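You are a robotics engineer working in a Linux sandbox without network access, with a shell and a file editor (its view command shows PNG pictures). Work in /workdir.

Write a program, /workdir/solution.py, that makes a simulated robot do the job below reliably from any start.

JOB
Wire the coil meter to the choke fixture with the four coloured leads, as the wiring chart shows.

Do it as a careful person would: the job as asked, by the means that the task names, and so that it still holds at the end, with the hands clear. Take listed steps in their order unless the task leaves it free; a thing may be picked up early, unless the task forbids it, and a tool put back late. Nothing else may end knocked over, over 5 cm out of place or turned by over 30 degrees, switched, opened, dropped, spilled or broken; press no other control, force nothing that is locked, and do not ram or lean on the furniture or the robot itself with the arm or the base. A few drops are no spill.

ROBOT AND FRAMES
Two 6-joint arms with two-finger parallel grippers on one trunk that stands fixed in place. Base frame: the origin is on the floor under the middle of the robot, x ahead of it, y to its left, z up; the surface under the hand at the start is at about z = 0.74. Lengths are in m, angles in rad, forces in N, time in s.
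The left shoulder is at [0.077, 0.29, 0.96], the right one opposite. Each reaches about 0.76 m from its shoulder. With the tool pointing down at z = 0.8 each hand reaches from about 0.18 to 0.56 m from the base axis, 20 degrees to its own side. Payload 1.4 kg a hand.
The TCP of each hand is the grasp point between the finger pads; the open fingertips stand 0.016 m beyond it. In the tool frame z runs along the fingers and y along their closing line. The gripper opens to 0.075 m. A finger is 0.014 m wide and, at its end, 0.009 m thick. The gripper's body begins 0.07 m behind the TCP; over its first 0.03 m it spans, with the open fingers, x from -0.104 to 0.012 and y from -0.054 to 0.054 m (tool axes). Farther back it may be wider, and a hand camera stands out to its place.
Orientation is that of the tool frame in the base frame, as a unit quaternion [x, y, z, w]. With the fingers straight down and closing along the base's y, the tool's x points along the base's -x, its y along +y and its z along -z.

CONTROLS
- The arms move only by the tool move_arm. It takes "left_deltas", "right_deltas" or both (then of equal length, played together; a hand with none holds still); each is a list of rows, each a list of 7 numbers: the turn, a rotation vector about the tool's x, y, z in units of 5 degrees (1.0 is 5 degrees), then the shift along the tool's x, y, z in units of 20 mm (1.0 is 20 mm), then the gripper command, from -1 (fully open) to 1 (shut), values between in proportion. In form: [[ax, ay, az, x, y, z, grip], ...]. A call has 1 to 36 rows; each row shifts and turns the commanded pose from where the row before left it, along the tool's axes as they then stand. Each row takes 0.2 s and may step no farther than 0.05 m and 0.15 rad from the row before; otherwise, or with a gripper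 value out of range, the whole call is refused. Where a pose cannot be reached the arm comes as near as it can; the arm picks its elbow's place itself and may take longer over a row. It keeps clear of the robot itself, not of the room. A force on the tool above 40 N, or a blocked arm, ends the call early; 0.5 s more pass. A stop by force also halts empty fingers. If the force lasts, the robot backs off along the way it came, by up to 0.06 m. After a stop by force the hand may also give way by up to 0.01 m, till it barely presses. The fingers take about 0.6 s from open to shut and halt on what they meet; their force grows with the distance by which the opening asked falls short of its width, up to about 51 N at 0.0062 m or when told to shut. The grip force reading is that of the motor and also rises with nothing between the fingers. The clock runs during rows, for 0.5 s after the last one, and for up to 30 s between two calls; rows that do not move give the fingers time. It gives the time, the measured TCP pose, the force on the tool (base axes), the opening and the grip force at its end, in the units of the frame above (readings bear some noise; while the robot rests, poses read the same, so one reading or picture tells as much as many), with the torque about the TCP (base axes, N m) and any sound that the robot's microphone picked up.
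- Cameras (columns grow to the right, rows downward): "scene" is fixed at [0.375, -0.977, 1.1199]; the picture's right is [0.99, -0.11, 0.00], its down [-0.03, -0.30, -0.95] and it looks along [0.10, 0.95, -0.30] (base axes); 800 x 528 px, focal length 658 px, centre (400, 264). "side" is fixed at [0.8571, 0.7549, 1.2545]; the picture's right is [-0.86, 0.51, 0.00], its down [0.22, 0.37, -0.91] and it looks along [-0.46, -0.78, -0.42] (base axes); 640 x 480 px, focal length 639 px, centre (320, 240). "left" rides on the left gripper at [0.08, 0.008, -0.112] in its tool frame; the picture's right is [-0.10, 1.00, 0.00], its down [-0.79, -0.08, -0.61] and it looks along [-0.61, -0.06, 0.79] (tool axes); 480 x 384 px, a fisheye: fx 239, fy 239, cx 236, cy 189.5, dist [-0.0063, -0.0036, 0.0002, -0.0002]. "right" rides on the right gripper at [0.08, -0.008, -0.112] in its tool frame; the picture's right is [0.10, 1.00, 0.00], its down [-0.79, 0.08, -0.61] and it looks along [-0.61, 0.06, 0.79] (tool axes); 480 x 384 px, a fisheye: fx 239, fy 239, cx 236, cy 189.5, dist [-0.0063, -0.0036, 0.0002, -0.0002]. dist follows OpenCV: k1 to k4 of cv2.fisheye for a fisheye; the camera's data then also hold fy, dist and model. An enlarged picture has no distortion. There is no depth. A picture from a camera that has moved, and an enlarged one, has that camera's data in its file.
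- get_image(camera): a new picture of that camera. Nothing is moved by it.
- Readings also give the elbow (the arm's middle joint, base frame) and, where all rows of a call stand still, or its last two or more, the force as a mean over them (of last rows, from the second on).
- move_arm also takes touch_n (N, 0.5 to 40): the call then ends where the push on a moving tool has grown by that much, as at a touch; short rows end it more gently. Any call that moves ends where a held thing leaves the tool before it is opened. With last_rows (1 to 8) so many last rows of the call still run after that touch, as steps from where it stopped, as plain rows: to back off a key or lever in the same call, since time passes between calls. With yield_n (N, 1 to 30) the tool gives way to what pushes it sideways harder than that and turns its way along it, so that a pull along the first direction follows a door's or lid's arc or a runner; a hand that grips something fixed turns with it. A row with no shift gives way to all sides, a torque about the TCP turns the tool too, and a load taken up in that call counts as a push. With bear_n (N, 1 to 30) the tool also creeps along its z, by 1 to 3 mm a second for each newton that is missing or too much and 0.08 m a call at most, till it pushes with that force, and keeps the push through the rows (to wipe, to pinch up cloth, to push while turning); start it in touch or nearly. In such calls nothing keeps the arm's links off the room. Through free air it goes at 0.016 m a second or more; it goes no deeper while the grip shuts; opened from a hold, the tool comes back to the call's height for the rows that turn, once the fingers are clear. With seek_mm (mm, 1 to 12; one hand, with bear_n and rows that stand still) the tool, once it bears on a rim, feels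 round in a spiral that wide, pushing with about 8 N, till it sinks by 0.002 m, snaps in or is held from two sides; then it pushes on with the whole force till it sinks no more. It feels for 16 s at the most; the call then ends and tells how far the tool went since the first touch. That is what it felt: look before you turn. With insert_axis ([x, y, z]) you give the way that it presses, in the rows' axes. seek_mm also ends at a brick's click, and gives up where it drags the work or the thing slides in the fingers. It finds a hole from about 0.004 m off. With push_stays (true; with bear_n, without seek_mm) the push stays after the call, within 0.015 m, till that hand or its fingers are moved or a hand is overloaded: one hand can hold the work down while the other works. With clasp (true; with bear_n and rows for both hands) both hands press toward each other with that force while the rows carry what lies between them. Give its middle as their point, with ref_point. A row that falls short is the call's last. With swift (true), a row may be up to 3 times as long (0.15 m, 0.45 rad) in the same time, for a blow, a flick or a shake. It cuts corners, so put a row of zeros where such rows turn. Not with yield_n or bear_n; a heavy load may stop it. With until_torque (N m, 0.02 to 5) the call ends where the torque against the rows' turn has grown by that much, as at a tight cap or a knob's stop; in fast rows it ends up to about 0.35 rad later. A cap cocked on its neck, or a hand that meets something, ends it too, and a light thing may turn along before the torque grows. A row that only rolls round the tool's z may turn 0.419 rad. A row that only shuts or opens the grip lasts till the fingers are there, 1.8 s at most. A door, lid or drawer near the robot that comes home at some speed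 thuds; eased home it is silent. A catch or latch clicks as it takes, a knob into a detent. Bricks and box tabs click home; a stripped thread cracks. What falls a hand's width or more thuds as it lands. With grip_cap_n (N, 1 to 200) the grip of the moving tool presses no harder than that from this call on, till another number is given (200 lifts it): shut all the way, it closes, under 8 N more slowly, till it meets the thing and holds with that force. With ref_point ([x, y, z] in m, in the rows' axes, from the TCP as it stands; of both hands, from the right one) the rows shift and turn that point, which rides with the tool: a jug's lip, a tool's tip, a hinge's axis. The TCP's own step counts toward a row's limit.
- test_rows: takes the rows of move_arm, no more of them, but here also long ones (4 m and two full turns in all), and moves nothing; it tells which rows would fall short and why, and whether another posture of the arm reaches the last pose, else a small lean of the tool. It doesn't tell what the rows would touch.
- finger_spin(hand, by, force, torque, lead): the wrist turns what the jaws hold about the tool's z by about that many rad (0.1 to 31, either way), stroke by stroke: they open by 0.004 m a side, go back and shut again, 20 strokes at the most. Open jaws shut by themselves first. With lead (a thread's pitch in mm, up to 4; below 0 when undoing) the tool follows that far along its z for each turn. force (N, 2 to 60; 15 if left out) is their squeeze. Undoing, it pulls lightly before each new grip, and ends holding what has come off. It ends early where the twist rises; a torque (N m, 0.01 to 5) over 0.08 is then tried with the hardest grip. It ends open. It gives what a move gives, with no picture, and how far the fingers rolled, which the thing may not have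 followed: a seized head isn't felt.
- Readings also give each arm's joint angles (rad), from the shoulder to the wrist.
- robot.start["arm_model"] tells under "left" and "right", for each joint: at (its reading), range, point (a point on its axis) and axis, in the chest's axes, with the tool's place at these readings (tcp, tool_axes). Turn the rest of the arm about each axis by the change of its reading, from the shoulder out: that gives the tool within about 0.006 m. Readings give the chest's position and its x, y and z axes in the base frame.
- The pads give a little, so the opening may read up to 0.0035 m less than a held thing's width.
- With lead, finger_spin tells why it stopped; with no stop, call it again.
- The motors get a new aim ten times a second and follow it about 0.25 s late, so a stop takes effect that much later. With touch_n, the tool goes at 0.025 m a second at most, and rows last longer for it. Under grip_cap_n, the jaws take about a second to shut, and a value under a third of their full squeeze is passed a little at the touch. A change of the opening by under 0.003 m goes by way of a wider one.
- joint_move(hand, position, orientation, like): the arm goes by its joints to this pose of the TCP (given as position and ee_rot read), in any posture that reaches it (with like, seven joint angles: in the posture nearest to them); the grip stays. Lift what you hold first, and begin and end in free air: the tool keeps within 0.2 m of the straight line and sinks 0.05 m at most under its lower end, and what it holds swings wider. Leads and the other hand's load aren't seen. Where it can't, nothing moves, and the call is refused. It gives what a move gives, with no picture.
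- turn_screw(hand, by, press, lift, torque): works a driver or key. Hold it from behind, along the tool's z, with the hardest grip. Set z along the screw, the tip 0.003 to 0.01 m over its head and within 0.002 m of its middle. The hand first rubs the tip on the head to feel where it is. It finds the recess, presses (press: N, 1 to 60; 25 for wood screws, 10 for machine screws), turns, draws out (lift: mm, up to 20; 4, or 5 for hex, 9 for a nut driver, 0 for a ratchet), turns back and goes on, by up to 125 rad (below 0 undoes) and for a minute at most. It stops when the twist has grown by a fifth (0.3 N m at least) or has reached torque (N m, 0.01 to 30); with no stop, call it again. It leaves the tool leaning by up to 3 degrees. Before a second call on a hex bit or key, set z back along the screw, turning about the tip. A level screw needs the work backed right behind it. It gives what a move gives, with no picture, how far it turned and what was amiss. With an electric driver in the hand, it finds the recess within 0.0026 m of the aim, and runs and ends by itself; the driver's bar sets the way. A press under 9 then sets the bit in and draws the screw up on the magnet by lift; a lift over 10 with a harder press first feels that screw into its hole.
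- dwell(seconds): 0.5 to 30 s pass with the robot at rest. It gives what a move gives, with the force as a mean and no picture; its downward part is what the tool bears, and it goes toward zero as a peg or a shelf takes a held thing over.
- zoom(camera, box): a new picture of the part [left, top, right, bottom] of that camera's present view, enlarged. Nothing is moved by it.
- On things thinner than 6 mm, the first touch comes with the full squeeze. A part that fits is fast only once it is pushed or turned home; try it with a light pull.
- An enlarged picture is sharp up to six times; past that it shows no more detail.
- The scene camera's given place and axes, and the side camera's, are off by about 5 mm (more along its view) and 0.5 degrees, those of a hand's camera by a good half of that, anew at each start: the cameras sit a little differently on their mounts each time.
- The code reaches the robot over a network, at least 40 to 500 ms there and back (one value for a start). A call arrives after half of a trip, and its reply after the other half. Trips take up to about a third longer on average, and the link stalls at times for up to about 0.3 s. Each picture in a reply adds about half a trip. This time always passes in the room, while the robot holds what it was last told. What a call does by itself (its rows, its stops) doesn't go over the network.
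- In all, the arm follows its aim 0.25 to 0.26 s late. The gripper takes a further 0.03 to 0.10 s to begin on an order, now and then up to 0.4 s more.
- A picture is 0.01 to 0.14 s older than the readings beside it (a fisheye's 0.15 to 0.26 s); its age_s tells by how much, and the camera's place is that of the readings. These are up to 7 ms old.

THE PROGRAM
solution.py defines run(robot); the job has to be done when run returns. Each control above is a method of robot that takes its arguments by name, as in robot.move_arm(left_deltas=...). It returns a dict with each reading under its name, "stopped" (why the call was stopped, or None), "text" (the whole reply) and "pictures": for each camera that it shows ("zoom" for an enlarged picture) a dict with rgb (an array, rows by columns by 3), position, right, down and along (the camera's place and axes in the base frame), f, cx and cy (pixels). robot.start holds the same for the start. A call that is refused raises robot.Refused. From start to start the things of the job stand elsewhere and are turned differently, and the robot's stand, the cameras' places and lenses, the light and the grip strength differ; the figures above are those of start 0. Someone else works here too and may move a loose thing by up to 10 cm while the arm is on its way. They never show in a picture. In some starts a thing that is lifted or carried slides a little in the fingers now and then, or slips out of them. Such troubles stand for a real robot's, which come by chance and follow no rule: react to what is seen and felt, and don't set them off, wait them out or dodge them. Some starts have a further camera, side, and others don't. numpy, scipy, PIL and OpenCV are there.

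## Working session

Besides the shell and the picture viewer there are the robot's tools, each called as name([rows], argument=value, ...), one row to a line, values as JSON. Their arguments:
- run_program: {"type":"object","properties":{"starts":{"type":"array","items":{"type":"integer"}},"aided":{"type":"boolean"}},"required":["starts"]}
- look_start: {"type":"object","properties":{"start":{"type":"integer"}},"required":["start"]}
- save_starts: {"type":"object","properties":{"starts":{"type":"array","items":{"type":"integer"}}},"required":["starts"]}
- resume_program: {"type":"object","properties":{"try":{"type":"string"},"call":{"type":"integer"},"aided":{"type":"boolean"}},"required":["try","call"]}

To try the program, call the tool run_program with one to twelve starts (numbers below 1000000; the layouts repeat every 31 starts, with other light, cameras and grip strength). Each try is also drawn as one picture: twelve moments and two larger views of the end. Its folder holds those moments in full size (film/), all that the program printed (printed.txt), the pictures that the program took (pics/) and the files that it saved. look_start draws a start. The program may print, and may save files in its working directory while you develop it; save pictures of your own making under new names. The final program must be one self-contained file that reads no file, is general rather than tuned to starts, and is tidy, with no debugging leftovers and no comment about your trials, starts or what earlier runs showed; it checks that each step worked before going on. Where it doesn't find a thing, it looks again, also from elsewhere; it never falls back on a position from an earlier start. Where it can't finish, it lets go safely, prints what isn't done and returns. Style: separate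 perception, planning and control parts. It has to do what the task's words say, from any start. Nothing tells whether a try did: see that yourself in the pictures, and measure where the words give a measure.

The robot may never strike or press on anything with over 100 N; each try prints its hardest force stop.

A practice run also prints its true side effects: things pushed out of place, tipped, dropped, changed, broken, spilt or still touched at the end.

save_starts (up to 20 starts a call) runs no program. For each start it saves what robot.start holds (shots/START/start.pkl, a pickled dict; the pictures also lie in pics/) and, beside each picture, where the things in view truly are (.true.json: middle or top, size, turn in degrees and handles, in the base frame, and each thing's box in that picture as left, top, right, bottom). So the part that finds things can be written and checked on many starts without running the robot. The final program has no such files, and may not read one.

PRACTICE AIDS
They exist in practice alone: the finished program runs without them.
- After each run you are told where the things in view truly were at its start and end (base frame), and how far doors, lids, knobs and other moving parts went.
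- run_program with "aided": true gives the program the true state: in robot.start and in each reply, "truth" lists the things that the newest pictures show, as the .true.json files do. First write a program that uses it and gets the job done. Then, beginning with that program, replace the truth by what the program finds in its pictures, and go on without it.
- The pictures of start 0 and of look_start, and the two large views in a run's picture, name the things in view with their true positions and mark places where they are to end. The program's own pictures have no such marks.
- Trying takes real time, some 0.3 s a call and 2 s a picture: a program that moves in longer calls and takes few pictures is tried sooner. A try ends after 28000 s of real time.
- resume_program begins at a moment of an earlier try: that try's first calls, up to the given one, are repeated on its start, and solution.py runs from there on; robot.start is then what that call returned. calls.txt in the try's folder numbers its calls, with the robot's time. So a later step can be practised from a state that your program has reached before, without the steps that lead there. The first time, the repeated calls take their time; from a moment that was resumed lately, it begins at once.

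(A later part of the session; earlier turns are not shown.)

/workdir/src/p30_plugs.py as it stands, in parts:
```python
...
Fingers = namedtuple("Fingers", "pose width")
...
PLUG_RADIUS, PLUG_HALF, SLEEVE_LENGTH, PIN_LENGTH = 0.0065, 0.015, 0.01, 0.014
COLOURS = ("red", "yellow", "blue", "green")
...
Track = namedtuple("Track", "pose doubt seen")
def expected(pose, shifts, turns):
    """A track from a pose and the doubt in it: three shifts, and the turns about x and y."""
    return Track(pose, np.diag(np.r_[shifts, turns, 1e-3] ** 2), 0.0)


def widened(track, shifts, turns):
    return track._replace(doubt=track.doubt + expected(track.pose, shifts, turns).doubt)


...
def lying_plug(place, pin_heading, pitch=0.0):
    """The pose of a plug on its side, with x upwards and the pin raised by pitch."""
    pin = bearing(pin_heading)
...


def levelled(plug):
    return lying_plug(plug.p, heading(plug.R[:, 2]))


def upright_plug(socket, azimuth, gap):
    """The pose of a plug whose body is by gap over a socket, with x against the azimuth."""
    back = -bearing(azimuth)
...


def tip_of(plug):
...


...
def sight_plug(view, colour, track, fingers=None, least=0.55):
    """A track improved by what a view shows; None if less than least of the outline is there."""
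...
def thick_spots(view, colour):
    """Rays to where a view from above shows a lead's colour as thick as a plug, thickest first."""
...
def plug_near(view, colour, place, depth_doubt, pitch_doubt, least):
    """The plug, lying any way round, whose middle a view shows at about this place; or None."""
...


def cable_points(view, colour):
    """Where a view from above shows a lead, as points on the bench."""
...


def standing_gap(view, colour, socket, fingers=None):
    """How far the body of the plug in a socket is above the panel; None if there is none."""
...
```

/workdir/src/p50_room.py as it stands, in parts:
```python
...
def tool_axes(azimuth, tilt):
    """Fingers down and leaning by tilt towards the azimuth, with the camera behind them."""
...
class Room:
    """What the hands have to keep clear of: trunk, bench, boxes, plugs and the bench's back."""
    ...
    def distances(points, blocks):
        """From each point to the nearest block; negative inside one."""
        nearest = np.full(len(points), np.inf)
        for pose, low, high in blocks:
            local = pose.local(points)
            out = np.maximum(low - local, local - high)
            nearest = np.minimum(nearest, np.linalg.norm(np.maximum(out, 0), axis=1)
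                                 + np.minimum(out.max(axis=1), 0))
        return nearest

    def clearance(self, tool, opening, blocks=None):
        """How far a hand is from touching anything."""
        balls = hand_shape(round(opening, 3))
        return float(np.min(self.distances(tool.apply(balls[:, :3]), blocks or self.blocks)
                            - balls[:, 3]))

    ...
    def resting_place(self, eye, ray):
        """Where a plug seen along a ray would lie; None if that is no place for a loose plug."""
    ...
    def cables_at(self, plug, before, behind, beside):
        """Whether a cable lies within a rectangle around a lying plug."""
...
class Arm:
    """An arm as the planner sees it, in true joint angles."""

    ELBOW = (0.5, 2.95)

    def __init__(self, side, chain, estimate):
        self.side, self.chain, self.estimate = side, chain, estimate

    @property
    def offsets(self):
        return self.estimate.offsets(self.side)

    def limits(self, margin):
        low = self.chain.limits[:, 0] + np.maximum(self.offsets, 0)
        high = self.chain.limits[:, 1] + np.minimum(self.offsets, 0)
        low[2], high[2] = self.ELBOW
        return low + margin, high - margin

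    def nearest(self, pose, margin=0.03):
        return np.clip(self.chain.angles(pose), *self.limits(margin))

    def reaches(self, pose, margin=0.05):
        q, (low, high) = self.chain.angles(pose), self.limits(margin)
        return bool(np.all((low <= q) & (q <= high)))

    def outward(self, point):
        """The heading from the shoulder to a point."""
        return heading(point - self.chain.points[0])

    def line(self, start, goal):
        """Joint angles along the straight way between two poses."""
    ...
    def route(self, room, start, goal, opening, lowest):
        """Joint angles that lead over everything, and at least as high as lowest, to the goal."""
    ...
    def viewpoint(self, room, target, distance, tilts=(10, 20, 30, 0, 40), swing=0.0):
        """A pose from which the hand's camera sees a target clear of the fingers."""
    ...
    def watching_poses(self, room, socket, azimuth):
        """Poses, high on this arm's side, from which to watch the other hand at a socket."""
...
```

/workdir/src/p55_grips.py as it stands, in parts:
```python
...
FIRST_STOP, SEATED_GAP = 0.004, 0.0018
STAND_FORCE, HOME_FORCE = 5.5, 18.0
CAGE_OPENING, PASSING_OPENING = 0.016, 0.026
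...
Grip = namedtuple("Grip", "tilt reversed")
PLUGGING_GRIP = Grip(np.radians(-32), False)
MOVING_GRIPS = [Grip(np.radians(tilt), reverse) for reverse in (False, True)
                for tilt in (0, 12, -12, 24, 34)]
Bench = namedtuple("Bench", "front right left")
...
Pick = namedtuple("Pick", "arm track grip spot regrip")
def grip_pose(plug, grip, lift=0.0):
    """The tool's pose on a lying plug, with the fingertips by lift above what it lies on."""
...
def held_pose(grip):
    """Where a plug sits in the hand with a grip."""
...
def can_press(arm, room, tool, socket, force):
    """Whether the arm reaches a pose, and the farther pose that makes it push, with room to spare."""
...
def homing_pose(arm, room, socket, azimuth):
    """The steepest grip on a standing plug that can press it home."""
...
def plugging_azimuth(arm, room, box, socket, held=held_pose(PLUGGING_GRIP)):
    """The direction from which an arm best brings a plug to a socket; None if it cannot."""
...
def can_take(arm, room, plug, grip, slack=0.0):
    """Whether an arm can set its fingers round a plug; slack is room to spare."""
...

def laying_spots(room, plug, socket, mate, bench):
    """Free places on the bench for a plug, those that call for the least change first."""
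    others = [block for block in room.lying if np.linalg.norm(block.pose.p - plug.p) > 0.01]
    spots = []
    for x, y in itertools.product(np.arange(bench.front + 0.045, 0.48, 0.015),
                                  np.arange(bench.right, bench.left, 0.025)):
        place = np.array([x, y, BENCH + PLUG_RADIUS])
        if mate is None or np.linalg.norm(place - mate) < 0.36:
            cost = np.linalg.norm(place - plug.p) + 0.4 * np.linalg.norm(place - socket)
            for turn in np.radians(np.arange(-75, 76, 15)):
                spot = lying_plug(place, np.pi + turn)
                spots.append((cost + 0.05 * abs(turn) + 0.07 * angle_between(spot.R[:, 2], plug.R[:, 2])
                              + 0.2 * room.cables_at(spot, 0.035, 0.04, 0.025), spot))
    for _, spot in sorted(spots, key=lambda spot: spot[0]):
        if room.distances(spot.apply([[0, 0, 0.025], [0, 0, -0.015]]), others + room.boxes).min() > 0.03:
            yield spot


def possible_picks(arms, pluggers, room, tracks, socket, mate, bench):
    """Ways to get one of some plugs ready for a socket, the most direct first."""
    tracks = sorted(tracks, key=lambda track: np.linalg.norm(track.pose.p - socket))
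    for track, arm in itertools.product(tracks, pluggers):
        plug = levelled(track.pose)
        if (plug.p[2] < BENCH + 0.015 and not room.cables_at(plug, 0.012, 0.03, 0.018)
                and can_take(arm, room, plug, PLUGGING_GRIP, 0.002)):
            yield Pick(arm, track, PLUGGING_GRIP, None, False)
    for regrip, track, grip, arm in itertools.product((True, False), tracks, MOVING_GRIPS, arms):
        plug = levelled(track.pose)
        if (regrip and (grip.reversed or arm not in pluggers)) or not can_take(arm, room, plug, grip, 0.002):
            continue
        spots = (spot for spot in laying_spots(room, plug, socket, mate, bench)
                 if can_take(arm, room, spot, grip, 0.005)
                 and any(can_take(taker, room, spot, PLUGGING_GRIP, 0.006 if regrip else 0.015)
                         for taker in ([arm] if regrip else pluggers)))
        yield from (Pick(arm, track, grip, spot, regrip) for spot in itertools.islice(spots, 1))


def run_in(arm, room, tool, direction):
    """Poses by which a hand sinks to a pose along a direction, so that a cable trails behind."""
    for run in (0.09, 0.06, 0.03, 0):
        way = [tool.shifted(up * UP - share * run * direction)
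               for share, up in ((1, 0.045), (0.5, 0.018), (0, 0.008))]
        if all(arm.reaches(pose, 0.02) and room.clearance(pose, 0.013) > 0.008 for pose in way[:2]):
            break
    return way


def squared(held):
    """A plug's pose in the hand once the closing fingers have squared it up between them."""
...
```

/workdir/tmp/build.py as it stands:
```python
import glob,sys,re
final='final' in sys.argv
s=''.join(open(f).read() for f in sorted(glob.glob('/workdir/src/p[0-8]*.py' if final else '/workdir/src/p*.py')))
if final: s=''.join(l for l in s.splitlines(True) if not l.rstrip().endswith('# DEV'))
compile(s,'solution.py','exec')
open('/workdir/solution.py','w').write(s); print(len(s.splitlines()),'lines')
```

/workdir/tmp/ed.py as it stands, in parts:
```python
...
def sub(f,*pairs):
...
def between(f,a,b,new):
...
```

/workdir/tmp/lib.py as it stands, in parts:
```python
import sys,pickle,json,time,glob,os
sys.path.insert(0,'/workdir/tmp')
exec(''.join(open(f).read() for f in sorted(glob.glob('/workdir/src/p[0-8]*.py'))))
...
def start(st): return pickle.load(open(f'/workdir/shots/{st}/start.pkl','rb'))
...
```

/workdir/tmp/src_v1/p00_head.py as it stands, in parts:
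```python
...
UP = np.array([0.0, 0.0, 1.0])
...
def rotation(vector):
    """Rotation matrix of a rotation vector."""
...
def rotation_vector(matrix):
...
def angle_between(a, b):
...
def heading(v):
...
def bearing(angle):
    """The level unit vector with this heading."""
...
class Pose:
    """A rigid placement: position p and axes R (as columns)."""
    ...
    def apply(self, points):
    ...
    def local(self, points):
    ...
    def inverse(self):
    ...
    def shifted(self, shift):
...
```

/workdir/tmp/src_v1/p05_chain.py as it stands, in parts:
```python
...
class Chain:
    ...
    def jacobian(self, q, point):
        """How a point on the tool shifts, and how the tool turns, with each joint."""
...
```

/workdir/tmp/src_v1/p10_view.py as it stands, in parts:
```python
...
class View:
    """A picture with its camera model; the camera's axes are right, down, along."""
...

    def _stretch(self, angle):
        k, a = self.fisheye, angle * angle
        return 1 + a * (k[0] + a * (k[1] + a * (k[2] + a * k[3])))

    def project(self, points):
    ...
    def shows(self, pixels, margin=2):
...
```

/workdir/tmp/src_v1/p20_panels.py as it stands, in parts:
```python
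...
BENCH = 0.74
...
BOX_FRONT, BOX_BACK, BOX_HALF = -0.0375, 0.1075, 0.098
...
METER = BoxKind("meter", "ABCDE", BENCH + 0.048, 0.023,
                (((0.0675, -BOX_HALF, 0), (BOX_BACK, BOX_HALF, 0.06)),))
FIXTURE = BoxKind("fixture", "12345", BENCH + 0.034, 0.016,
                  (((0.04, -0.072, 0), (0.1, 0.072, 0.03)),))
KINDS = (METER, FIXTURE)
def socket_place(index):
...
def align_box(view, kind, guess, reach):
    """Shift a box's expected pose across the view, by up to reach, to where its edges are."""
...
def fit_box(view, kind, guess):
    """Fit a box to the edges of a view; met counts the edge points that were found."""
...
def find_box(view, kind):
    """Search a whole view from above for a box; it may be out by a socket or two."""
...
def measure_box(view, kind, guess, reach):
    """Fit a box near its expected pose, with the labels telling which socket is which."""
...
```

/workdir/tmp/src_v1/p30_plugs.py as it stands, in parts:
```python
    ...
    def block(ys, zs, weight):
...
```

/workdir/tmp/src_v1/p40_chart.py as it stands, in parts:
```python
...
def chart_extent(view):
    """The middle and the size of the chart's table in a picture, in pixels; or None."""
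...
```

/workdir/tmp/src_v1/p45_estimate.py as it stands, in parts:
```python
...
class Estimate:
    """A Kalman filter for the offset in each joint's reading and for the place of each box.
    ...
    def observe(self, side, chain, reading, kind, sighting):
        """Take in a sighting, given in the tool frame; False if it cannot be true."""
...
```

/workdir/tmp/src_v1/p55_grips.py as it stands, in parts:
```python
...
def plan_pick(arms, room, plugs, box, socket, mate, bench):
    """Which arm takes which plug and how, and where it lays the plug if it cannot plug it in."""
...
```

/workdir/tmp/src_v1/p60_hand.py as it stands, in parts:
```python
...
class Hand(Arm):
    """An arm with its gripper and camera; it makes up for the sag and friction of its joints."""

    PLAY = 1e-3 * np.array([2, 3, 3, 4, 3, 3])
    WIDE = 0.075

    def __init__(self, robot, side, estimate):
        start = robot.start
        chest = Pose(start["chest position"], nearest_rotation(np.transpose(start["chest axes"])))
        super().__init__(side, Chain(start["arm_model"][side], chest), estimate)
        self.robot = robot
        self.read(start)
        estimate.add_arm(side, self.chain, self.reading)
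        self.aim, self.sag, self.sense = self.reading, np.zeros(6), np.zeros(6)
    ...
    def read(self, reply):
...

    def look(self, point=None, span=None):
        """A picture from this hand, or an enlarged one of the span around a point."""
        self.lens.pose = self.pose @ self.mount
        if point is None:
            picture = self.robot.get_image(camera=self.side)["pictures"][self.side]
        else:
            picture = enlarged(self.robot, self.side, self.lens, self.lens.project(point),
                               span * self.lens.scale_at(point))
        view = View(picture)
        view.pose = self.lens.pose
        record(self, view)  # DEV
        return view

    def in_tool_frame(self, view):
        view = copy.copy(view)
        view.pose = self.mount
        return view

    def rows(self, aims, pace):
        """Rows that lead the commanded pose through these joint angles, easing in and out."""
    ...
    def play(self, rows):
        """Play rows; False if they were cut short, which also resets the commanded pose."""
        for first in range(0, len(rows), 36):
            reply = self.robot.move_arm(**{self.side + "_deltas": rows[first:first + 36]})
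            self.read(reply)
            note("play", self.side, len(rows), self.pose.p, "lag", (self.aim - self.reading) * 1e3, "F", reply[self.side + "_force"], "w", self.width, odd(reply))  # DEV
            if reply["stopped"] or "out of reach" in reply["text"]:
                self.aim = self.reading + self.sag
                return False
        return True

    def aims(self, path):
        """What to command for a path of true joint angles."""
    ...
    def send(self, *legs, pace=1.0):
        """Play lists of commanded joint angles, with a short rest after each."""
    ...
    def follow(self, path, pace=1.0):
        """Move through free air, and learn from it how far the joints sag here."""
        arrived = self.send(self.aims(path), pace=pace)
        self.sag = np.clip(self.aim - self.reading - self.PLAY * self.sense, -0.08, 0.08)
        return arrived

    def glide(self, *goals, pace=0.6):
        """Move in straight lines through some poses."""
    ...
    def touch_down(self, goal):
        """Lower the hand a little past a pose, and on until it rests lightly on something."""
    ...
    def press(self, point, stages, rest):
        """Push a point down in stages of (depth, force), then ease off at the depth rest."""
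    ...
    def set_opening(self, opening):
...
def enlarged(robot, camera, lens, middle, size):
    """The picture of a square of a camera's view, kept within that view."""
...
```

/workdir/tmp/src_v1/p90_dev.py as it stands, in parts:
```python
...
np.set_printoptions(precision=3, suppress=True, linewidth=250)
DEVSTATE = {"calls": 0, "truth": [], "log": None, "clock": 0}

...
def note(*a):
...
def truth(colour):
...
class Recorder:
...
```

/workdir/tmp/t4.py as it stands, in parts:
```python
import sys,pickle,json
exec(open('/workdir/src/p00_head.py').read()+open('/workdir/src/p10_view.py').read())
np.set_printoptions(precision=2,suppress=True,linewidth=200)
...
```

```bash
cd /workdir/src; cat > ../tmp/e.py <<'E'
import sys; sys.path.insert(0,'/workdir/tmp')
from ed import *
between('p55_grips.py','def laying_spots(','def run_in(','''def laying_spots(room, plug, socket, mate, bench):
    """Free places on the bench for a plug: those clear of cables first, and the nearest first."""
    others = [block for block in room.lying if np.linalg.norm(block.pose.p - plug.p) > 0.01]
    x, y, turn = (v.ravel() for v in np.meshgrid(np.arange(bench.front + 0.04, 0.48, 0.015),
                                                 np.arange(bench.right, bench.left, 0.03),
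                                                 np.radians(np.arange(-75, 76, 15))))
    places = np.column_stack([x, y, np.full(len(x), BENCH + PLUG_RADIUS)])
    pins = -np.column_stack([np.cos(turn), np.sin(turn), 0 * turn])
    free = np.all([room.distances(places + along * pins, others + room.boxes) > 0.03
                   for along in (0.025, -0.015)], axis=0)
    if mate is not None:
        free &= np.linalg.norm(places - mate, axis=1) < 0.36
    costs = (np.linalg.norm(places - plug.p, axis=1) + 0.4 * np.linalg.norm(places - socket, axis=1)
             + 0.05 * np.abs(turn) + 0.07 * np.arccos(np.clip(pins @ plug.R[:, 2], -1, 1)))
    crossed = []
    for k in np.flatnonzero(free)[np.argsort(costs[free])]:
        spot = lying_plug(places[k], np.pi + turn[k])
        if room.cables_at(spot, 0.035, 0.04, 0.025):
            crossed.append(spot)
        else:
            yield spot
    yield from crossed


def possible_picks(arms, pluggers, room, tracks, socket, mate, bench):
    """Ways to get one of some plugs ready for a socket, the most direct first."""
    tracks = sorted(tracks, key=lambda track: np.linalg.norm(track.pose.p - socket))
    for track, arm in itertools.product(tracks, pluggers):
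        plug = levelled(track.pose)
        if (plug.p[2] < BENCH + 0.015 and not room.cables_at(plug, 0.012, 0.03, 0.018)
                and can_take(arm, room, plug, PLUGGING_GRIP, 0.002)):
            yield Pick(arm, track, PLUGGING_GRIP, None, False)
    for regrip, track in itertools.product((True, False), tracks):
        plug = levelled(track.pose)
        holds = [(arm, grip) for grip in MOVING_GRIPS for arm in (pluggers if regrip else arms)
                 if not (regrip and grip.reversed) and can_take(arm, room, plug, grip, 0.002)]
        for spot in laying_spots(room, plug, socket, mate, bench):
            if not holds:
                break
            takers = [arm for arm in pluggers
                      if can_take(arm, room, spot, PLUGGING_GRIP, 0.006 if regrip else 0.015)]
            for arm, grip in list(holds):
                if (arm in takers if regrip else takers) and can_take(arm, room, spot, grip, 0.005):
                    holds.remove((arm, grip))
                    yield Pick(arm, track, grip, spot, regrip)


''')
sub('p60_hand.py',('''    def look(self''','''    @property
    def fingers(self):
        return Fingers(self.pose, self.width)

    @property
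    def lag(self):
        """How far each joint falls short of its command, beyond its known sag and play."""
        return self.aim - self.reading - self.PLAY * self.sense - self.sag

    @property
    def strain(self):
        """How far something holds the hand back from where it was sent."""
        return float(np.linalg.norm(self.chain.jacobian(self.angles, self.pose.p)[:3] @ self.lag))

    def look(self'''),
('''        self.sag = np.clip(self.aim - self.reading - self.PLAY * self.sense, -0.08, 0.08)
        return arrived
''','''        if self.strain < self.FREE_STRAIN:
            self.sag = self.sag + self.lag
        return arrived

    def stages(self, path, length):
        """A path cut into pieces over which the hand moves by about this length."""
        way = [q for a, b in itertools.pairwise([self.angles, *path])
               for q in np.linspace(a, b, 2 + int(np.abs(b - a).max() / 0.04))[1:]]
        places = np.array([self.pose.p] + [self.chain.pose(q).p for q in way])
        covered = np.cumsum(np.linalg.norm(np.diff(places, axis=0), axis=1))
        count = 1 + int(covered[-1] / length)
        ends = np.searchsorted(covered, covered[-1] * np.arange(1, count) / count)
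        return [list(piece) for piece in np.split(np.array(way), ends) if len(piece)]

    def carry(self, path):
        """Follow a path with a plug, in short stages; False if it was dropped or held back."""
        for stage in self.stages(path, 0.075):
            if not self.send(self.aims(stage)) or self.strain > self.FREE_STRAIN or not self.holds_plug:
                return False
        self.sag = self.sag + self.lag
        return True
'''),("    WIDE = 0.075\n","    WIDE, FREE_STRAIN = 0.075, 0.018\n"),
('"lag", (self.aim - self.reading) * 1e3,','"strain", self.strain * 1e3,'),
('''    def in_tool_frame(self, view):
        view = copy.copy(view)
        view.pose = self.mount
        return view

''',''))
sub('p10_view.py',('''    def _stretch(self''','''    def placed(self, pose):
        view = copy.copy(self)
        view.pose = pose
        return view

    def _stretch(self'''))
E
python ../tmp/e.py
cat > p70_cell.py <<'E'


# ======================================================================
# Control: looking and getting about
# ======================================================================

class CannotFinish(Exception):
    """Something that the job needs was not found."""


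class Cell:
    """What is known about the bench, and the moves and looks that keep it up to date."""

    def __init__(self, robot):
        self.robot = robot
        self.estimate = Estimate()
        self.hands = [Hand(robot, side, self.estimate) for side in ("left", "right")]
        self.unparked = set(self.hands)
        self.wiring = self.bench = None
        self.lying = {colour: [] for colour in COLOURS}
        self.cables = {colour: np.zeros((0, 3)) for colour in COLOURS}
        self.standing = {}

    def socket(self, colour, kind, box=None):
        return (box or self.estimate.box(kind)).apply(socket_place(self.wiring[colour][kind]))

    def mate(self, colour, kind):
        """Where the other end of a lead is plugged in, if it is."""
        other = next(other for other in KINDS if other is not kind)
        return self.socket(colour, other) if (colour, other) in self.standing else None

    def room(self, colour=None, kind=None):
        """The obstacles, less the cable of a lead in work and its plug on a box."""
        return Room({kind: self.estimate.box(kind) for kind in self.estimate.found},
                    [upright_plug(self.socket(*end), 0, 0) for end in self.standing if end != (colour, kind)],
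                    [track.pose for tracks in self.lying.values() for track in tracks],
                    np.vstack([points for other, points in self.cables.items() if other != colour]))

    def hands_near(self, point):
        return sorted(self.hands, key=lambda hand: np.linalg.norm(hand.chain.points[0] - point))

    def way(self, hand, goal, *onward):
        """A hand's path over all that is in the way to a pose, and on through others."""
        far = np.linalg.norm((goal.p - hand.pose.p)[:2]) > 0.16
        path = hand.route(self.room(), hand.pose, goal, max(hand.opening, hand.width),
                          BENCH + (0.15 if far else 0.03))
        return path + [q for a, b in itertools.pairwise([goal, *onward]) for q in hand.line(a, b)]

    def make_way(self, hand):
        for other in self.unparked - {hand}:
            self.park(other)
        self.unparked.add(hand)

    def cross(self, hand, goal):
        self.unparked.add(hand)
        return any(hand.follow(self.way(hand, goal)) for _ in range(2))

    def travel(self, hand, goal):
        """Bring an empty hand to a pose, with the other hand parked."""
        self.make_way(hand)
        return self.cross(hand, goal)

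    def carry(self, hand, goal, *onward):
        self.make_way(hand)
        return hand.carry(self.way(hand, goal, *onward))

    def park(self, hand):
        shoulder = hand.chain.points[0]
        outward = np.sign(shoulder[1]) * np.radians(50)
        place = shoulder * [1, 1, 0] + 0.26 * bearing(outward) + (BENCH + 0.25) * UP
        self.cross(hand, Pose(place, tool_axes(outward, 0.15)))
        self.unparked.discard(hand)

    def go_to_see(self, hand, target, distance, **wishes):
        pose = hand.viewpoint(self.room(), np.array(target), distance, **wishes)
        note("go_to_see", hand.side, target, pose and pose.p)  # DEV
        return pose is not None and self.travel(hand, pose)

    def take_in(self, hand, kind, sighting):
        """Learn from a sighting of a box; gives that box's pose as seen, or None."""
        if sighting is None or sighting.met < 100:
            note("no sighting", kind.name, sighting and sighting.met)  # DEV
            return None
        seen = hand.pose.inverse() @ sighting.pose
        if not self.estimate.observe(hand.side, hand.chain, hand.reading, kind,
                                     sighting._replace(pose=seen)):
            return None
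        return hand.pose @ seen

    def measure(self, hand, kind):
        """Measure a box from where a hand is; if it is not where expected, search the view."""
        def closely(guess):
            view = hand.look(guess.p, 0.25)
            return self.take_in(hand, kind, measure_box(view, kind, guess, 0.04)) is not None

        if kind in self.estimate.found and closely(self.estimate.box(kind)):
            return True
        rough = find_box(hand.look(), kind)
        return rough is not None and closely(rough.pose)

    def locate_box(self, kind, hands):
        """Look for a box, where it was last seen first and then all over the bench."""
        places = [self.estimate.box(kind).p] if kind in self.estimate.found else []
        places += [(x, y, kind.top) for x in (0.45, 0.55, 0.35) for y in (0, 0.2, -0.2)]
        for place, hand in itertools.product(places, hands):
            if self.go_to_see(hand, place, 0.28, tilts=(25, 35, 15)) and self.measure(hand, kind):
                return
        raise CannotFinish(f"the {kind.name} was not found")

    def view_of_box(self, hand, kind, point, span, by_labels):
        """A close view round a point, and a box's pose as that view shows it (or None)."""
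        view, box = hand.look(point, span), self.estimate.box(kind)
        sighting = (measure_box(view, kind, box, 0.03) if by_labels
                    else fit_box(view, kind, align_box(view, kind, box, 0.01)))
        box = self.take_in(hand, kind, sighting)
        return view.placed(hand.pose @ hand.mount), box

    def locate_camera(self, hand):
        place = locate_camera(hand.look(hand.pose.p, 0.16).placed(hand.mount), hand.width)
        note("camera", hand.side, hand.mount.p * 1e3, place is not None and place * 1e3)  # DEV
        if place is not None:
            hand.mount.p = place
        return place is not None

    def chart_views(self):
        """Pictures that may show the chart: from the fixed cameras, then from the hands."""
        def with_closer(camera, view):
            yield view
            extent = chart_extent(view)
            if extent is not None:
                yield View(enlarged(self.robot, camera, view, *extent)).placed(view.pose)

        for camera in ("scene", "side"):
            if camera in self.robot.start["pictures"]:
                yield from with_closer(camera, View(self.robot.start["pictures"][camera]))
        behind = self.estimate.box(FIXTURE).p * [0, 1, 0] + [self.estimate.box(METER).p[0] + 0.27, 0, 0]
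        for aside, distance in itertools.product((-0.08, 0.12, -0.28, 0.32), (0.48, 0.56)):
            target = behind + [0, aside, BENCH + 0.12]
            hand = self.hands_near(target)[0]
            if self.go_to_see(hand, target, distance, tilts=(52, 45, 60)):
                yield from with_closer(hand.side, hand.look())

    def loose_count(self, colour):
        return sum((colour, kind) not in self.standing for kind in KINDS)

    def remember(self, colour, tracks):
        """Put plugs just seen in the place of those known before."""
        others = [old for old in self.lying[colour]
                  if all(np.linalg.norm(old.pose.p - new.pose.p) > 0.02 for new in tracks)]
        self.lying[colour] = (tracks + others)[:self.loose_count(colour)]

    def forget(self, colour, track):
        self.lying[colour] = [other for other in self.lying[colour]
                              if np.linalg.norm(other.pose.p - track.pose.p) > 0.01]

    def plug_places(self, view, colour):
        """Where a wide view may show loose plugs of a lead."""
        room, eye = self.room(), view.pose.p
        plugged = [self.socket(*end) + up * UP for end in self.standing if end[0] == colour
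                   for up in (0.005, 0.02, 0.035)]
        places = [room.resting_place(eye, ray) for ray in thick_spots(view, colour)
                  if all(np.linalg.norm(np.cross(ray, point - eye)) > 0.011 for point in plugged)]
        return [place for place in places if place is not None]

    def notice_leads(self, view):
        """Bring what is known of all loose plugs and cables up to date with a wide view."""
        for colour in COLOURS:
            old = self.cables[colour]
            self.cables[colour] = np.vstack([old[~view.shows(view.project(old))], cable_points(view, colour)])
            places = self.plug_places(view, colour) if self.loose_count(colour) else []
            found = distinct(plug_near(view, colour, place, 0.002, 0.02, 0.8) for place in places)
            self.remember(colour, found)
            note("noticed", colour, [(t.pose.p, heading(t.pose.R[:, 2]) * 57.3) for t in found]) if found else 0  # DEV

    def side_places(self):
        """Where to look for leads: beside and between the boxes, nearer and farther."""
        middle = np.mean([self.estimate.box(kind).p for kind in KINDS], axis=0) * [1, 1, 0]
        return [middle + [x, y, BENCH] for x in (-0.08, -0.17, 0.03) for y in (0.38, -0.38, 0)]

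    def locate_plugs(self, colour):
        """The loose plugs of a lead, looked for where last seen first and then all over."""
        places = [(track.pose.p, 0.22) for track in self.lying[colour]]
        places += [(place, 0.33) for place in self.side_places()]
        for place, distance in places:
            hand = next((h for h in self.hands_near(place) if self.go_to_see(h, place, distance)), None)
            if hand is None:
                continue
            view = hand.look()
            self.notice_leads(view)
            tracks = self.measure_plugs(hand, colour, self.plug_places(view, colour))
            if tracks:
                self.remember(colour, tracks)
                return tracks
        return []

    def measure_plugs(self, hand, colour, places):
        """The plugs that closer pictures show at some places."""
        tracks, view = [], None
        for place in places[:4]:
            if len(tracks) == self.loose_count(colour):
                break
            if view is None or not view.shows(view.project(place), 70):
                view = hand.look(place, 0.15)
            tracks = distinct([*tracks, plug_near(view, colour, place, 0.003, 0.12, 0.8)
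                               or plug_near(view, colour, place, 0.02, 0.6, 0.65)])
        return tracks

    def survey(self):
        """Find the boxes, calibrate both hands on them, read the chart and find the leads."""
        for hand, kind in zip(self.hands, KINDS):
            self.locate_camera(hand)
            self.measure(hand, kind)
        for kind in KINDS:
            if kind not in self.estimate.found:
                self.locate_box(kind, self.hands)
        meter = self.estimate.box(METER).p
        self.bench = Bench(meter[0] - 0.215, meter[1] - 0.55, meter[1] + 0.4)
        for hand, place, kinds in zip(self.hands, self.side_places(), (KINDS[::-1], KINDS)):
            for kind in kinds:
                if self.go_to_see(hand, self.estimate.box(kind).p, 0.24, tilts=(30, 40, 20)):
                    self.measure(hand, kind)
            if self.go_to_see(hand, place, 0.34):
                self.notice_leads(hand.look())
        self.wiring = next(filter(None, map(read_chart, self.chart_views())), None)
        if self.wiring is None:
            raise CannotFinish("the wiring chart could not be read")
        note("wiring", {c: [k.sockets[i] for k, i in e.items()] for c, e in self.wiring.items()})  # DEV
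E
cat >> p30_plugs.py <<'E'


def distinct(tracks):
    """The tracks that are not None, and of those that show the same plug only the first."""
    kept = []
    for track in filter(None, tracks):
        if all(np.linalg.norm(track.pose.p - other.pose.p) > 0.011 for other in kept):
            kept.append(track)
    return kept
E
cat > p75_handling.py <<'E'


# ======================================================================
# Control: taking and laying down
# ======================================================================

class Handling:
    """One hand's work with the loose plugs of one lead."""

    def __init__(self, cell, hand, colour):
        self.cell, self.hand, self.colour = cell, hand, colour
        self.held = None

    def take(self, track, grip):
        """Grip a lying plug; False if that failed."""
        cell, hand, plug = self.cell, self.hand, levelled(track.pose)
        cell.forget(self.colour, track)
        room = cell.room(self.colour)
        hand.opening = next((opening for opening in (0.03, 0.024)
                             if not room.cables_at(plug, 0.012, 0.02, opening / 2 + 0.006)
                             and room.clearance(grip_pose(plug, grip), opening, room.lying) > 0.003), 0.019)
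        cell.travel(hand, grip_pose(plug, grip, 0.04))
        return self.close_on(widened(track, [0.001, 0.005, 0.005], [0.12, 0.05]), grip, False)

    def close_on(self, track, grip, resting):
        """Set the open fingers down round a plug, guided by the camera, and shut them."""
        hand, room = self.hand, self.cell.room(self.colour)
        for _ in range(7):
            seen = sight_plug(hand.look(track.pose.p, 0.075), self.colour, track, hand.fingers)
            if seen is None or not can_take(hand, room, levelled(seen.pose), grip, -0.002):
                break
            track, plug, pose = seen, levelled(seen.pose), hand.pose
            goal = grip_pose(plug, grip)
            above, aside, along = np.abs(plug.local(pose.p) - plug.local(goal.p))
            askew = pose.gap(goal)[1]
            note("take", resting, along * 1e3, aside * 1e3, above * 1e3, askew * 57.3, plug.p, truth(self.colour))  # DEV
            play = hand.opening / 2 - PLUG_RADIUS
            astride = resting and aside < play + 0.001
            if astride and aside < 0.003 and along < 0.003 and askew < 0.2:
                hand.set_opening(0)
                if hand.holds_plug:
                    self.held = squared(pose.inverse() @ plug)
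                    return True
                hand.set_opening(PASSING_OPENING)
                break
            if astride:
                hand.glide(goal.shifted(0.003 * UP))
            if astride or (not resting and aside < 0.7 * play and askew < 0.08 and above < 0.025):
                resting = hand.touch_down(goal)
                rise = hand.pose.p[2] - goal.p[2]
                if rise > 0.008:
                    break
                track, resting = track._replace(pose=track.pose.shifted(resting * rise * UP)), True
            else:
                resting = False
                hand.glide(goal.shifted(0.016 * UP))
            track = widened(track, [0.0003, 0.002, 0.003], [0.08, 0.05])
        self.cell.remember(self.colour, [track])
        hand.glide(hand.pose.shifted(0.03 * UP))
        return False

    def set_down(self, spot, grip):
        """Bring the held plug down on a spot, still holding it; False if it did not get there."""
        cell, hand = self.cell, self.hand
        tool = grip_pose(spot, grip)
        if not cell.carry(hand, *run_in(hand, cell.room(), tool, spot.R[:, 2])):
            return False
        hand.touch_down(tool)
        return hand.holds_plug

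    def let_go(self):
        hand = self.hand
        if hand.holds_plug:
            self.cell.remember(self.colour, [expected(levelled(hand.pose @ self.held), [0.01] * 3, [1, 1])])
        hand.set_opening(PASSING_OPENING)
        hand.glide(hand.pose.shifted(0.03 * UP))

    def regrip(self, grip):
        """Change to the plugging grip on a plug just set down, keeping it between the fingers."""
        hand = self.hand
        hand.set_opening(CAGE_OPENING)
        hand.touch_down(hand.pose)
        plug = levelled(hand.pose @ held_pose(grip))
        hand.send(hand.aims([hand.nearest(grip_pose(plug, Grip(tilt, False), -0.001))
                             for tilt in np.linspace(grip.tilt, PLUGGING_GRIP.tilt, 8)]), pace=0.5)
        return self.close_on(expected(plug, [0.001, 0.002, 0.006], [0.1, 0.15]), PLUGGING_GRIP, True)


# ======================================================================
# Control: plugging in
# ======================================================================

class Plugging:
    """One hand's work at one socket, with the other hand's camera watching from the side."""

    def __init__(self, cell, hand, colour, kind):
        self.cell, self.hand, self.colour, self.kind = cell, hand, colour, kind
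        self.watcher = next(other for other in cell.hands if other is not hand)
        self.azimuth = self.held = self.socket = self.watching_poses = None

    def aim_for(self, held):
        """Choose the direction from which to plug in with this grip; False if there is none."""
        cell = self.cell
        self.held, self.socket = held, cell.socket(self.colour, self.kind)
        self.azimuth = plugging_azimuth(self.hand, cell.room(self.colour, self.kind),
                                        cell.estimate.box(self.kind), self.socket, held)
        return self.azimuth is not None

    def tool_over(self, height):
        """The tool's pose that has the pin's tip this high over the socket."""
        return upright_plug(self.socket, self.azimuth, PIN_LENGTH + height) @ self.held.inverse()

    def look(self, by_labels=False):
        """The hand's own close view of the socket, and the box in it (None if it is not there)."""
        cell, kind = self.cell, self.kind
        box = cell.estimate.box(kind)
        plate = cell.socket(self.colour, kind) + box.R @ [BOX_FRONT, 0, -kind.plate]
        view, box = cell.view_of_box(self.hand, kind, 0.42 * (plate + self.hand.pose.p) + 0.16 * box.p,
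                                     0.15, by_labels)
        if box is not None:
            self.socket = cell.socket(self.colour, kind, box)
        return view, box

    def watch(self):
        """The watching hand's close view of the socket, placed in the box's frame; or None."""
        view, box = self.cell.view_of_box(self.watcher, self.kind, self.socket + 0.015 * UP, 0.17, False)
        return box and view.placed(box.inverse() @ view.pose)

    def move_watcher(self):
        pose = next(self.watching_poses, None)
        note("watcher", pose and pose.p)  # DEV
        return pose is not None and self.cell.cross(self.watcher, pose)

    def measure_held(self, by_labels):
        """Find where the plug is in the hand, by both cameras; False if the socket is not seen."""
        hand, side_view = self.hand, self.watch()
        view, box = self.look(by_labels)
        if box is None:
            return False
        fingers = Fingers(Pose(np.zeros(3)), hand.width)
        track = side_view and sight_plug(side_view.placed(hand.pose.inverse() @ box @ side_view.pose), self.colour,
                                         expected(self.held, [0.004, 0.0006, 0.004], [0.015, 0.25]), fingers, 0.5)
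        if track is None and self.move_watcher():
            return self.measure_held(False)
        track = track or expected(self.held, [0.0003, 0.0006, 0.003], [0.015, 0.01])
        track = sight_plug(view.placed(hand.mount), self.colour, track, fingers, 0.45) or track
        self.held = track.pose
        return True

    def stand(self):
        """Push the held plug into the socket until it stands there; False if that failed."""
        hand, room = self.hand, self.cell.room(self.colour, self.kind)
        self.watching_poses = itertools.islice(self.watcher.watching_poses(room, self.socket, self.azimuth), 0, 9, 3)
        self.move_watcher()
        misses, pressed = 0, False
        for step in range(16):
            if not hand.holds_plug or not self.measure_held(step == 0):
                return False
            plug = hand.pose @ self.held
            tip = tip_of(plug)
            height, miss = tip[2] - self.socket[2], np.linalg.norm((tip - self.socket)[:2])
            lean = angle_between(plug.R[:, 2], -UP)
            note("stand", self.colour, self.kind.name, "tip", (tip - self.socket) @ rotation(self.azimuth * UP) * 1e3, "lean", plug.R[:, 2] @ rotation(self.azimuth * UP) * 57.3, "held", held_pose(PLUGGING_GRIP).local(self.held.p) * 1e3, rotation_vector(held_pose(PLUGGING_GRIP).R.T @ self.held.R) * 57.3, truth(self.colour))  # DEV
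            if height < -0.007:
                return True
            if pressed and height > -0.003:
                misses, pressed = misses + 1, False
                hand.glide(hand.pose.shifted(0.005 * UP))
                if misses == 3:
                    return False
            elif height < -0.003 or (height < 0.006 and miss < 0.0012 and lean < 0.06):
                depth = height + PIN_LENGTH - FIRST_STOP
                stages = [(height + 0.002, 0), (height + 0.005, 1.5), (depth, 3.5), (depth + 0.002, STAND_FORCE)]
                hand.press(tip, [stage for stage in stages if stage[0] > 0], depth)
                pressed = True
            elif can_press(hand, room, self.tool_over(FIRST_STOP - PIN_LENGTH), self.socket, STAND_FORCE) \
                    or self.aim_for(self.held):
                hand.glide(self.tool_over(0.012 if height > 0.025 else 0.003))
            else:
                return False
        return False

    def press_home(self):
        """Grip the standing plug steeply and press it until it snaps in; gives its gap, or None."""
        hand, room = self.hand, self.cell.room(self.colour, self.kind)
        forces = iter((HOME_FORCE, 1.3 * HOME_FORCE, 1.6 * HOME_FORCE))
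        gap, moves = FIRST_STOP, 0
        while moves < 8:
            goal = homing_pose(hand, room, self.socket, self.azimuth)
            if goal is None:
                break
            miss = goal.local(hand.pose.p)
            note("home", self.colour, self.kind.name, gap * 1e3, miss * 1e3, truth(self.colour))  # DEV
            if moves == 0 or abs(miss[1]) > 0.0015 or np.linalg.norm(miss) > 0.004:
                hand.glide(goal)
                moves += 1
            else:
                force = next(forces, None)
                if force is None:
                    break
                hand.set_opening(0)
                if hand.holds_plug:
                    hand.press(self.socket, [(0.5 * gap, 0.5 * force), (gap, force)], gap)
                hand.set_opening(PASSING_OPENING)
            view, box = self.look()
            gap = box and standing_gap(view, self.colour, self.socket, hand.fingers)
            if gap is None or gap < SEATED_GAP:
                break
        hand.glide(hand.pose.shifted(0.015 * UP - 0.035 * bearing(self.azimuth)))
        return gap
E
cat > p80_job.py <<'E'


# ======================================================================
# Control: the job
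# ======================================================================

class Job:
    """The steps of the job."""

    def __init__(self, cell):
        self.cell = cell
        self.failed = []

    def choose(self, colour, kind):
        """Look for a lead's loose plugs, and choose a way to take one that has not failed yet."""
        cell, tracks = self.cell, self.cell.locate_plugs(colour)
        room, box, socket = cell.room(colour), cell.estimate.box(kind), cell.socket(colour, kind)
        pluggers = [hand for hand in cell.hands if plugging_azimuth(hand, room, box, socket) is not None]
        picks = possible_picks(cell.hands, pluggers, room, tracks, socket, cell.mate(colour, kind), cell.bench)
        return next((pick for pick in picks if not any(
            (pick.arm, pick.grip) == (old.arm, old.grip)
            and np.linalg.norm(pick.track.pose.p - old.track.pose.p) < 0.012 for old in self.failed)), None)

    def bring_back(self, handling, kind, grip):
        """Set a held plug down on the nearest free spot; False if that could not be done."""
        cell, hand, colour = self.cell, handling.hand, handling.colour
        room = cell.room(colour)
        spots = laying_spots(room, lying_plug(hand.pose.p, np.pi), hand.pose.p, cell.mate(colour, kind), cell.bench)
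        spot = next((spot for spot in spots if all(can_take(hand, room, spot, each, 0.006)
                                                   for each in (grip, PLUGGING_GRIP))), None)
        return spot is not None and hand.holds_plug and handling.set_down(spot, grip)

    def plug_in(self, handling, kind):
        """Plug in a plug held with the plugging grip; False if the hand may still hold it."""
        cell, hand, colour = self.cell, handling.hand, handling.colour
        plugging = Plugging(cell, hand, colour, kind)
        if not (plugging.aim_for(handling.held) and cell.carry(hand, plugging.tool_over(0.035))):
            return False
        if not plugging.stand():
            hand.glide(hand.pose.shifted(0.03 * UP))
            return False
        hand.set_opening(PASSING_OPENING)
        gap = plugging.press_home()
        note("DONE", colour, kind.name, gap, truth(colour))  # DEV
        if gap is not None:
            cell.standing[colour, kind] = gap
        return True

    def connect(self, colour, kind):
        """Plug a loose end of a lead into its socket on a box."""
        cell = self.cell
        for _ in range(8):
            pick = self.choose(colour, kind)
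            note("PICK", colour, kind.name, pick and (pick.arm.side, pick.track.pose.p, pick.grip, pick.regrip, pick.spot and (pick.spot.p, heading(pick.spot.R[:, 2]) * 57.3)), truth(colour))  # DEV
            if pick is None:
                return
            handling = Handling(cell, pick.arm, colour)
            if not handling.take(pick.track, pick.grip):
                self.failed.append(pick)
                continue
            if pick.spot is not None:
                if not (handling.set_down(pick.spot, pick.grip) and pick.regrip):
                    handling.let_go()
                    continue
                if not handling.regrip(pick.grip):
                    continue
            if not self.plug_in(handling, kind):
                self.bring_back(handling, kind, PLUGGING_GRIP)
                handling.let_go()
            if (colour, kind) in cell.standing:
                return

    def order(self):
        """The ends to plug in: outer leads first, and each lead into the nearer box first."""
        cell = self.cell
        middle = np.mean([cell.estimate.box(kind).p[1] for kind in KINDS])
        side = {colour: np.mean([track.pose.p[1] for track in cell.lying[colour]] or [middle])
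                for colour in COLOURS}
        return [(colour, kind) for colour in sorted(COLOURS, key=lambda c: -abs(side[c] - middle))
                for kind in sorted(KINDS, key=lambda k: abs(cell.estimate.box(k).p[1] - side[colour]))]


def run(robot):
    robot = Recorder(robot)  # DEV
    cell = Cell(robot)
    try:
        cell.survey()
        job = Job(cell)
        for colour, kind in job.order():
            job.connect(colour, kind)
    except CannotFinish as trouble:
        print("Not done:", trouble)
    for hand in list(cell.unparked):
        cell.park(hand)
    print("gaps", {(c, k.name): round(g * 1e3, 1) for (c, k), g in cell.standing.items()}, "cpu", time.process_time())  # DEV
E
rm p70_job.py; sed -i 's/for pose, low, high in blocks:/for pose, low, high in blocks:/; s/blocks or self.blocks/self.blocks if blocks is None else blocks/' p50_room.py; cat ../tmp/t17.py | head -40
```

```text
from lib import *
Bench=namedtuple('Bench','front right left')
W={'red':(0,1),'yellow':(1,0),'blue':(3,3),'green':(4,4)}
D4=float(sys.argv[1]) if len(sys.argv)>1 else -0.08
nrel=0
for st in range(31):
    d=start(st); T=things(st); chest=Pose(d['chest position'],nearest_rotation(np.array(d['chest axes']).T)); E=Estimate(); E.state[[3,9]]=D4
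    arms=[Arm(s,Chain(d['arm_model'][s],chest),E) for s in ('left','right')]
    boxes={k:true_box(T,k) for k in KINDS}; m=boxes[METER].p; bench=Bench(m[0]-.215,m[1]-.55,m[1]+.4)
    L={c:[] for c in COLOURS}
    for t in T:
        if 'plug' in t['name']:
            h=np.radians(t['yaw']-90); p=np.array(t['centre'])+0.012*bearing(h); p[2]=BENCH+PLUG_RADIUS; L[t['name'].split()[0]].append(lying_plug(p,h))
    standing=[]; s=f'{st:2d} '; t0=time.time(); tm=0
    for c in ('green','red','yellow','blue'):
        mate=None
        for k in (KINDS if c in('yellow','blue') else KINDS[::-1]):
            sock=boxes[k].apply(socket_place(W[c][KINDS.index(k)]))
            room=Room(boxes,standing,[p for v in L.values() for p in v]); t=time.time()
            pk=plan_pick(arms,room,L[c],boxes[k],sock,mate,bench); tm=max(tm,time.time()-t)
            az=[plugging_azimuth(a,room,boxes[k],sock) for a in arms]
            s+=f'|{c[0]}{k.name[0]} '+'/'.join('-' if a is None else f'{np.degrees(a-heading(boxes[k].R[:,0])):.0f}' for a in az)
            if pk is None: s+=' NONE '
            else:
                s+=' '+pk.arm.side[0].upper()
                if pk.spot: nrel+=1; s+=f'{np.degrees(pk.grip.tilt):.0f}>{np.linalg.norm(pk.spot.p-pk.plug.p)*100:.0f},{np.degrees(wrap(heading(pk.spot.R[:,2])-heading(pk.plug.R[:,2]))):.0f}'
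                L[c].remove(pk.plug)
            standing.append(upright_plug(sock,0,0)); mate=sock
    print(s,f'{tm:.1f}s')
print(nrel)
```

```bash
cd /workdir/tmp; python - <<'E'
s=open('t17.py').read()
s=s.replace("Bench=namedtuple('Bench','front right left')\n","").replace("0.012*bearing(h)","-0.003*bearing(h)")
s=s.replace("pk=plan_pick(arms,room,L[c],boxes[k],sock,mate,bench); tm=max(tm,time.time()-t)\n            az=[plugging_azimuth(a,room,boxes[k],sock) for a in arms]","az=[plugging_azimuth(a,room,boxes[k],sock) for a in arms]\n            pk=next(possible_picks(arms,[a for a,z in zip(arms,az) if z is not None],room,[Track(p,0,0) for p in L[c]],sock,mate,bench),None); tm=max(tm,time.time()-t)")
s=s.replace("pk.plug","pk.track.pose").replace("s+=' '+pk.arm.side[0].upper()","s+=' '+pk.arm.side[0].upper()+('!' if pk.spot and not pk.regrip else '')+'w%d'%len(list(arms[1-arms.index(pk.arm)].watching_poses(room,sock,az[arms.index(pk.arm)] or 0)))")
s=s.replace("s+=f'|{c[0]}{k.name[0]} '+'/'.join('-' if a is None else f'{np.degrees(a-heading(boxes[k].R[:,0])):.0f}' for a in az)","s+=f'|{c[0]}{k.name[0]} '+''.join('-' if a is None else '+' for a in az)")
open('t17.py','w').write(s)
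E
time python t17.py
```

```text
 0 |gf ++ Rw14|gm ++ Rw14|rf ++ Rw140>9,-16|rm ++ Rw100>9,-1|ym ++ Lw14|yf ++ Lw6|bm ++ Lw90>4,33|bf ++ Lw40>1,18 0.2s
 1 |gf ++ Rw14|gm ++ Rw14|rf ++ Rw150>9,2|rm ++ Rw100>5,2|ym ++ Lw140>7,-4|yf ++ Lw60>7,-4|bm ++ Lw912>10,30|bf ++ Lw30>9,0 0.4s
 2 |gf ++ Rw18|gm ++ Rw7|rf ++ L!w100>17,80|rm ++ L!w150>22,80|ym ++ Lw15|yf ++ Lw6|bm ++ Lw9|bf ++ Lw30>4,-2 2.2s
 3 |gf ++ Rw14|gm ++ Rw12|rf ++ Rw15|rm ++ Rw10|ym ++ Lw120>6,-11|yf ++ Lw90>5,-11|bm ++ Lw90>5,-38|bf ++ Lw90>8,-8 0.3s
 4 |gf ++ Rw90>3,10|gm ++ Rw130>5,10|rf ++ Rw10|rm ++ Rw100>4,-8|ym ++ Lw12|yf ++ Lw6|bm ++ Lw912>10,-6|bf ++ Lw712>2,9 0.1s
 5 |gf ++ Rw12|gm ++ Rw12|rf ++ Rw120>4,-30|rm ++ Rw100>3,-15|ym ++ Lw12|yf ++ Lw8|bm ++ Lw90>4,40|bf ++ Lw70>3,10 0.1s
 6 |gf -+ Rw120>6,3|gm ++ Rw120>4,18|rf ++ Rw120>7,-1|rm ++ Rw100>9,-1|ym ++ Lw120>9,-1|yf ++ Lw90>6,-21|bm ++ Lw9|bf ++ Lw90>1,10 0.1s
 7 |gf ++ Rw12|gm ++ Rw12|rf ++ Rw110>11,-16|rm ++ Rw100>9,-16|ym ++ Lw12|yf ++ Lw70>3,-1|bm ++ Lw912>10,22|bf ++ Lw312>7,22 0.2s
 8 |gf -+ Rw120>4,28|gm ++ Rw130>3,39|rf ++ Rw120>4,-15|rm ++ Rw100>6,-1|ym ++ Lw120>12,12|yf ++ Lw90>1,42|bm ++ Lw90>5,22|bf ++ Lw110>4,7 0.1s
 9 |gf ++ Rw120>8,5|gm ++ Rw130>7,5|rf ++ Rw120>8,-28|rm ++ Rw100>4,-14|ym ++ Lw13|yf ++ Lw6|bm ++ Lw9|bf ++ Lw3 0.1s
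10 |gf ++ Rw120>4,0|gm ++ Rw120>5,0|rf ++ Rw12|rm ++ Rw6|ym ++ Lw15|yf ++ Lw6|bm ++ Lw8-12>4,38|bf ++ Lw8-12>0,8 0.1s
11 |gf ++ Rw15|gm ++ Rw6|rf ++ Rw130>9,-10|rm +- Lw120>9,50|ym ++ Lw150>3,-3|yf ++ Lw90>2,-6|bm ++ Lw6|bf ++ Lw9 0.4s
12 |gf ++ Rw120>7,20|gm ++ Rw140>6,35|rf ++ Rw12|rm ++ Rw10|ym ++ Lw140>12,-3|yf ++ Lw80>10,-3|bm ++ Lw90>3,25|bf ++ Lw60>1,10 0.1s
13 |gf -+ Rw120>17,7|gm ++ Rw130>4,36|rf ++ Rw150>15,4|rm ++ Rw100>9,16|ym ++ Lw130>8,4|yf ++ Lw40>8,4|bm ++ Lw90>9,6|bf ++ Lw60>2,21 0.2s
14 |gf ++ Rw12|gm ++ Rw13|rf ++ Rw12|rm ++ Rw8|ym ++ Lw150>10,-18|yf ++ Lw90>10,-18|bm ++ Lw912>9,33|bf ++ Lw912>6,33 0.3s
15 |gf ++ Rw12|gm ++ Rw13|rf ++ Rw12|rm ++ Rw80>4,0|ym ++ Lw15|yf ++ Lw9|bm ++ Lw90>4,-38|bf ++ Lw80>4,37 0.2s
16 |gf ++ Rw150>1,-17|gm ++ Rw100>4,-2|rf ++ Rw14|rm ++ Rw8|ym ++ Lw120>8,-17|yf ++ Lw90>5,-32|bm ++ Lw912>9,11|bf ++ Lw812>5,12 0.2s
17 |gf -+ Rw120>7,-2|gm ++ Rw120>5,13|rf ++ Rw120>14,-6|rm ++ Rw110>7,24|ym ++ Lw120>15,7|yf ++ Lw80>15,7|bm ++ Lw912>10,22|bf -+ Rw1012>8,-53 0.3s
18 |gf ++ Rw12|gm ++ Rw14|rf ++ Rw12|rm ++ Rw10|ym ++ Lw14|yf ++ Lw7|bm ++ Lw912>8,45|bf ++ Lw60>9,30 0.4s
19 |gf ++ Rw120>6,23|gm ++ Rw1212>9,23|rf ++ Rw110>1,-20|rm +- Lw934>20,70|ym +- Lw90>4,-38|yf ++ Lw60>5,-38|bm +- Lw612>4,-49|bf ++ Lw912>10,-34 0.4s
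20 |gf ++ Rw12|gm ++ Rw14|rf ++ Rw150>1,-38|rm ++ Rw100>2,-23|ym ++ Lw140>7,-6|yf ++ Lw40>5,-6|bm ++ Lw90>4,43|bf ++ Lw30>1,13 0.1s
21 |gf ++ Rw15|gm ++ Rw7|rf ++ Rw13|rm ++ Rw30>5,-9|ym ++ Lw150>7,-18|yf ++ Lw70>5,-18|bm ++ Lw9|bf ++ Lw412>1,28 0.1s
22 |gf ++ Rw14|gm ++ Rw6|rf ++ Rw100>4,-63|rm +- R!w1-12>16,12|ym ++ Lw15|yf ++ Lw7|bm ++ Lw6|bf ++ Lw40>4,29 0.5s
23 |gf ++ Rw130>4,9|gm ++ Rw100>5,9|rf ++ Rw13|rm +- Lw1112>6,82|ym +- Lw120>4,-13|yf ++ Lw90>0,-28|bm ++ Lw6-12>2,-60|bf ++ Lw90>3,30 0.3s
24 |gf ++ Rw120>3,-4|gm ++ Rw100>1,-34|rf ++ Lw140>4,39|rm +- Lw110>6,39|ym +- Lw120>4,-6|yf ++ Lw60>3,-21|bm ++ Lw60>4,59|bf ++ Lw90>1,29 0.2s
25 |gf ++ Rw12|gm ++ Rw120>4,4|rf ++ Rw12|rm ++ Rw110>4,12|ym ++ Lw12|yf ++ Lw6|bm ++ Lw9|bf ++ Lw70>3,12 0.1s
26 |gf -+ Rw90>4,69|gm ++ Rw130>10,14|rf ++ Rw120>1,-33|rm ++ Rw100>8,-2|ym ++ Lw12|yf ++ Lw90>4,-0|bm ++ Lw912>15,7|bf -+ L!w30>26,-53 0.6s
27 |gf ++ Rw15|gm ++ Rw10|rf ++ Rw15|rm ++ Rw80>1,-15|ym ++ Lw12|yf ++ Lw9|bm ++ Lw90>10,3|bf ++ Lw80>8,-12 0.2s
28 |gf ++ Rw14|gm ++ Rw10|rf ++ Rw12|rm +- Lw1224>9,77|ym +- Lw120>4,-49|yf ++ Lw90>4,-48|bm ++ Lw60>10,15|bf ++ Lw80>3,15 0.4s
29 |gf ++ Rw120>7,23|gm ++ Rw120>9,23|rf ++ Rw130>10,-29|rm ++ Rw100>3,-44|ym ++ Lw120>4,2|yf ++ Lw90>5,2|bm ++ Lw90>14,5|bf ++ Lw90>9,20 0.2s
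30 |gf ++ Rw12-12>3,-47|gm ++ Rw130>1,-2|rf ++ Rw120>10,-13|rm ++ Rw80>7,-20|ym ++ Lw150>5,-2|yf ++ Lw80>4,-2|bm ++ Lw90>3,-23|bf ++ Lw60>4,37 0.2s
165
real	0m31.605s
user	0m31.051s
sys	0m0.232s
```

```bash
cd /workdir; sed -i 's/== 520:/== LIMIT:/; s/^DEVSTATE = /LIMIT = 130\nDEVSTATE = /' src/p90_dev.py; python tmp/build.py
```

```text
2030 lines
```

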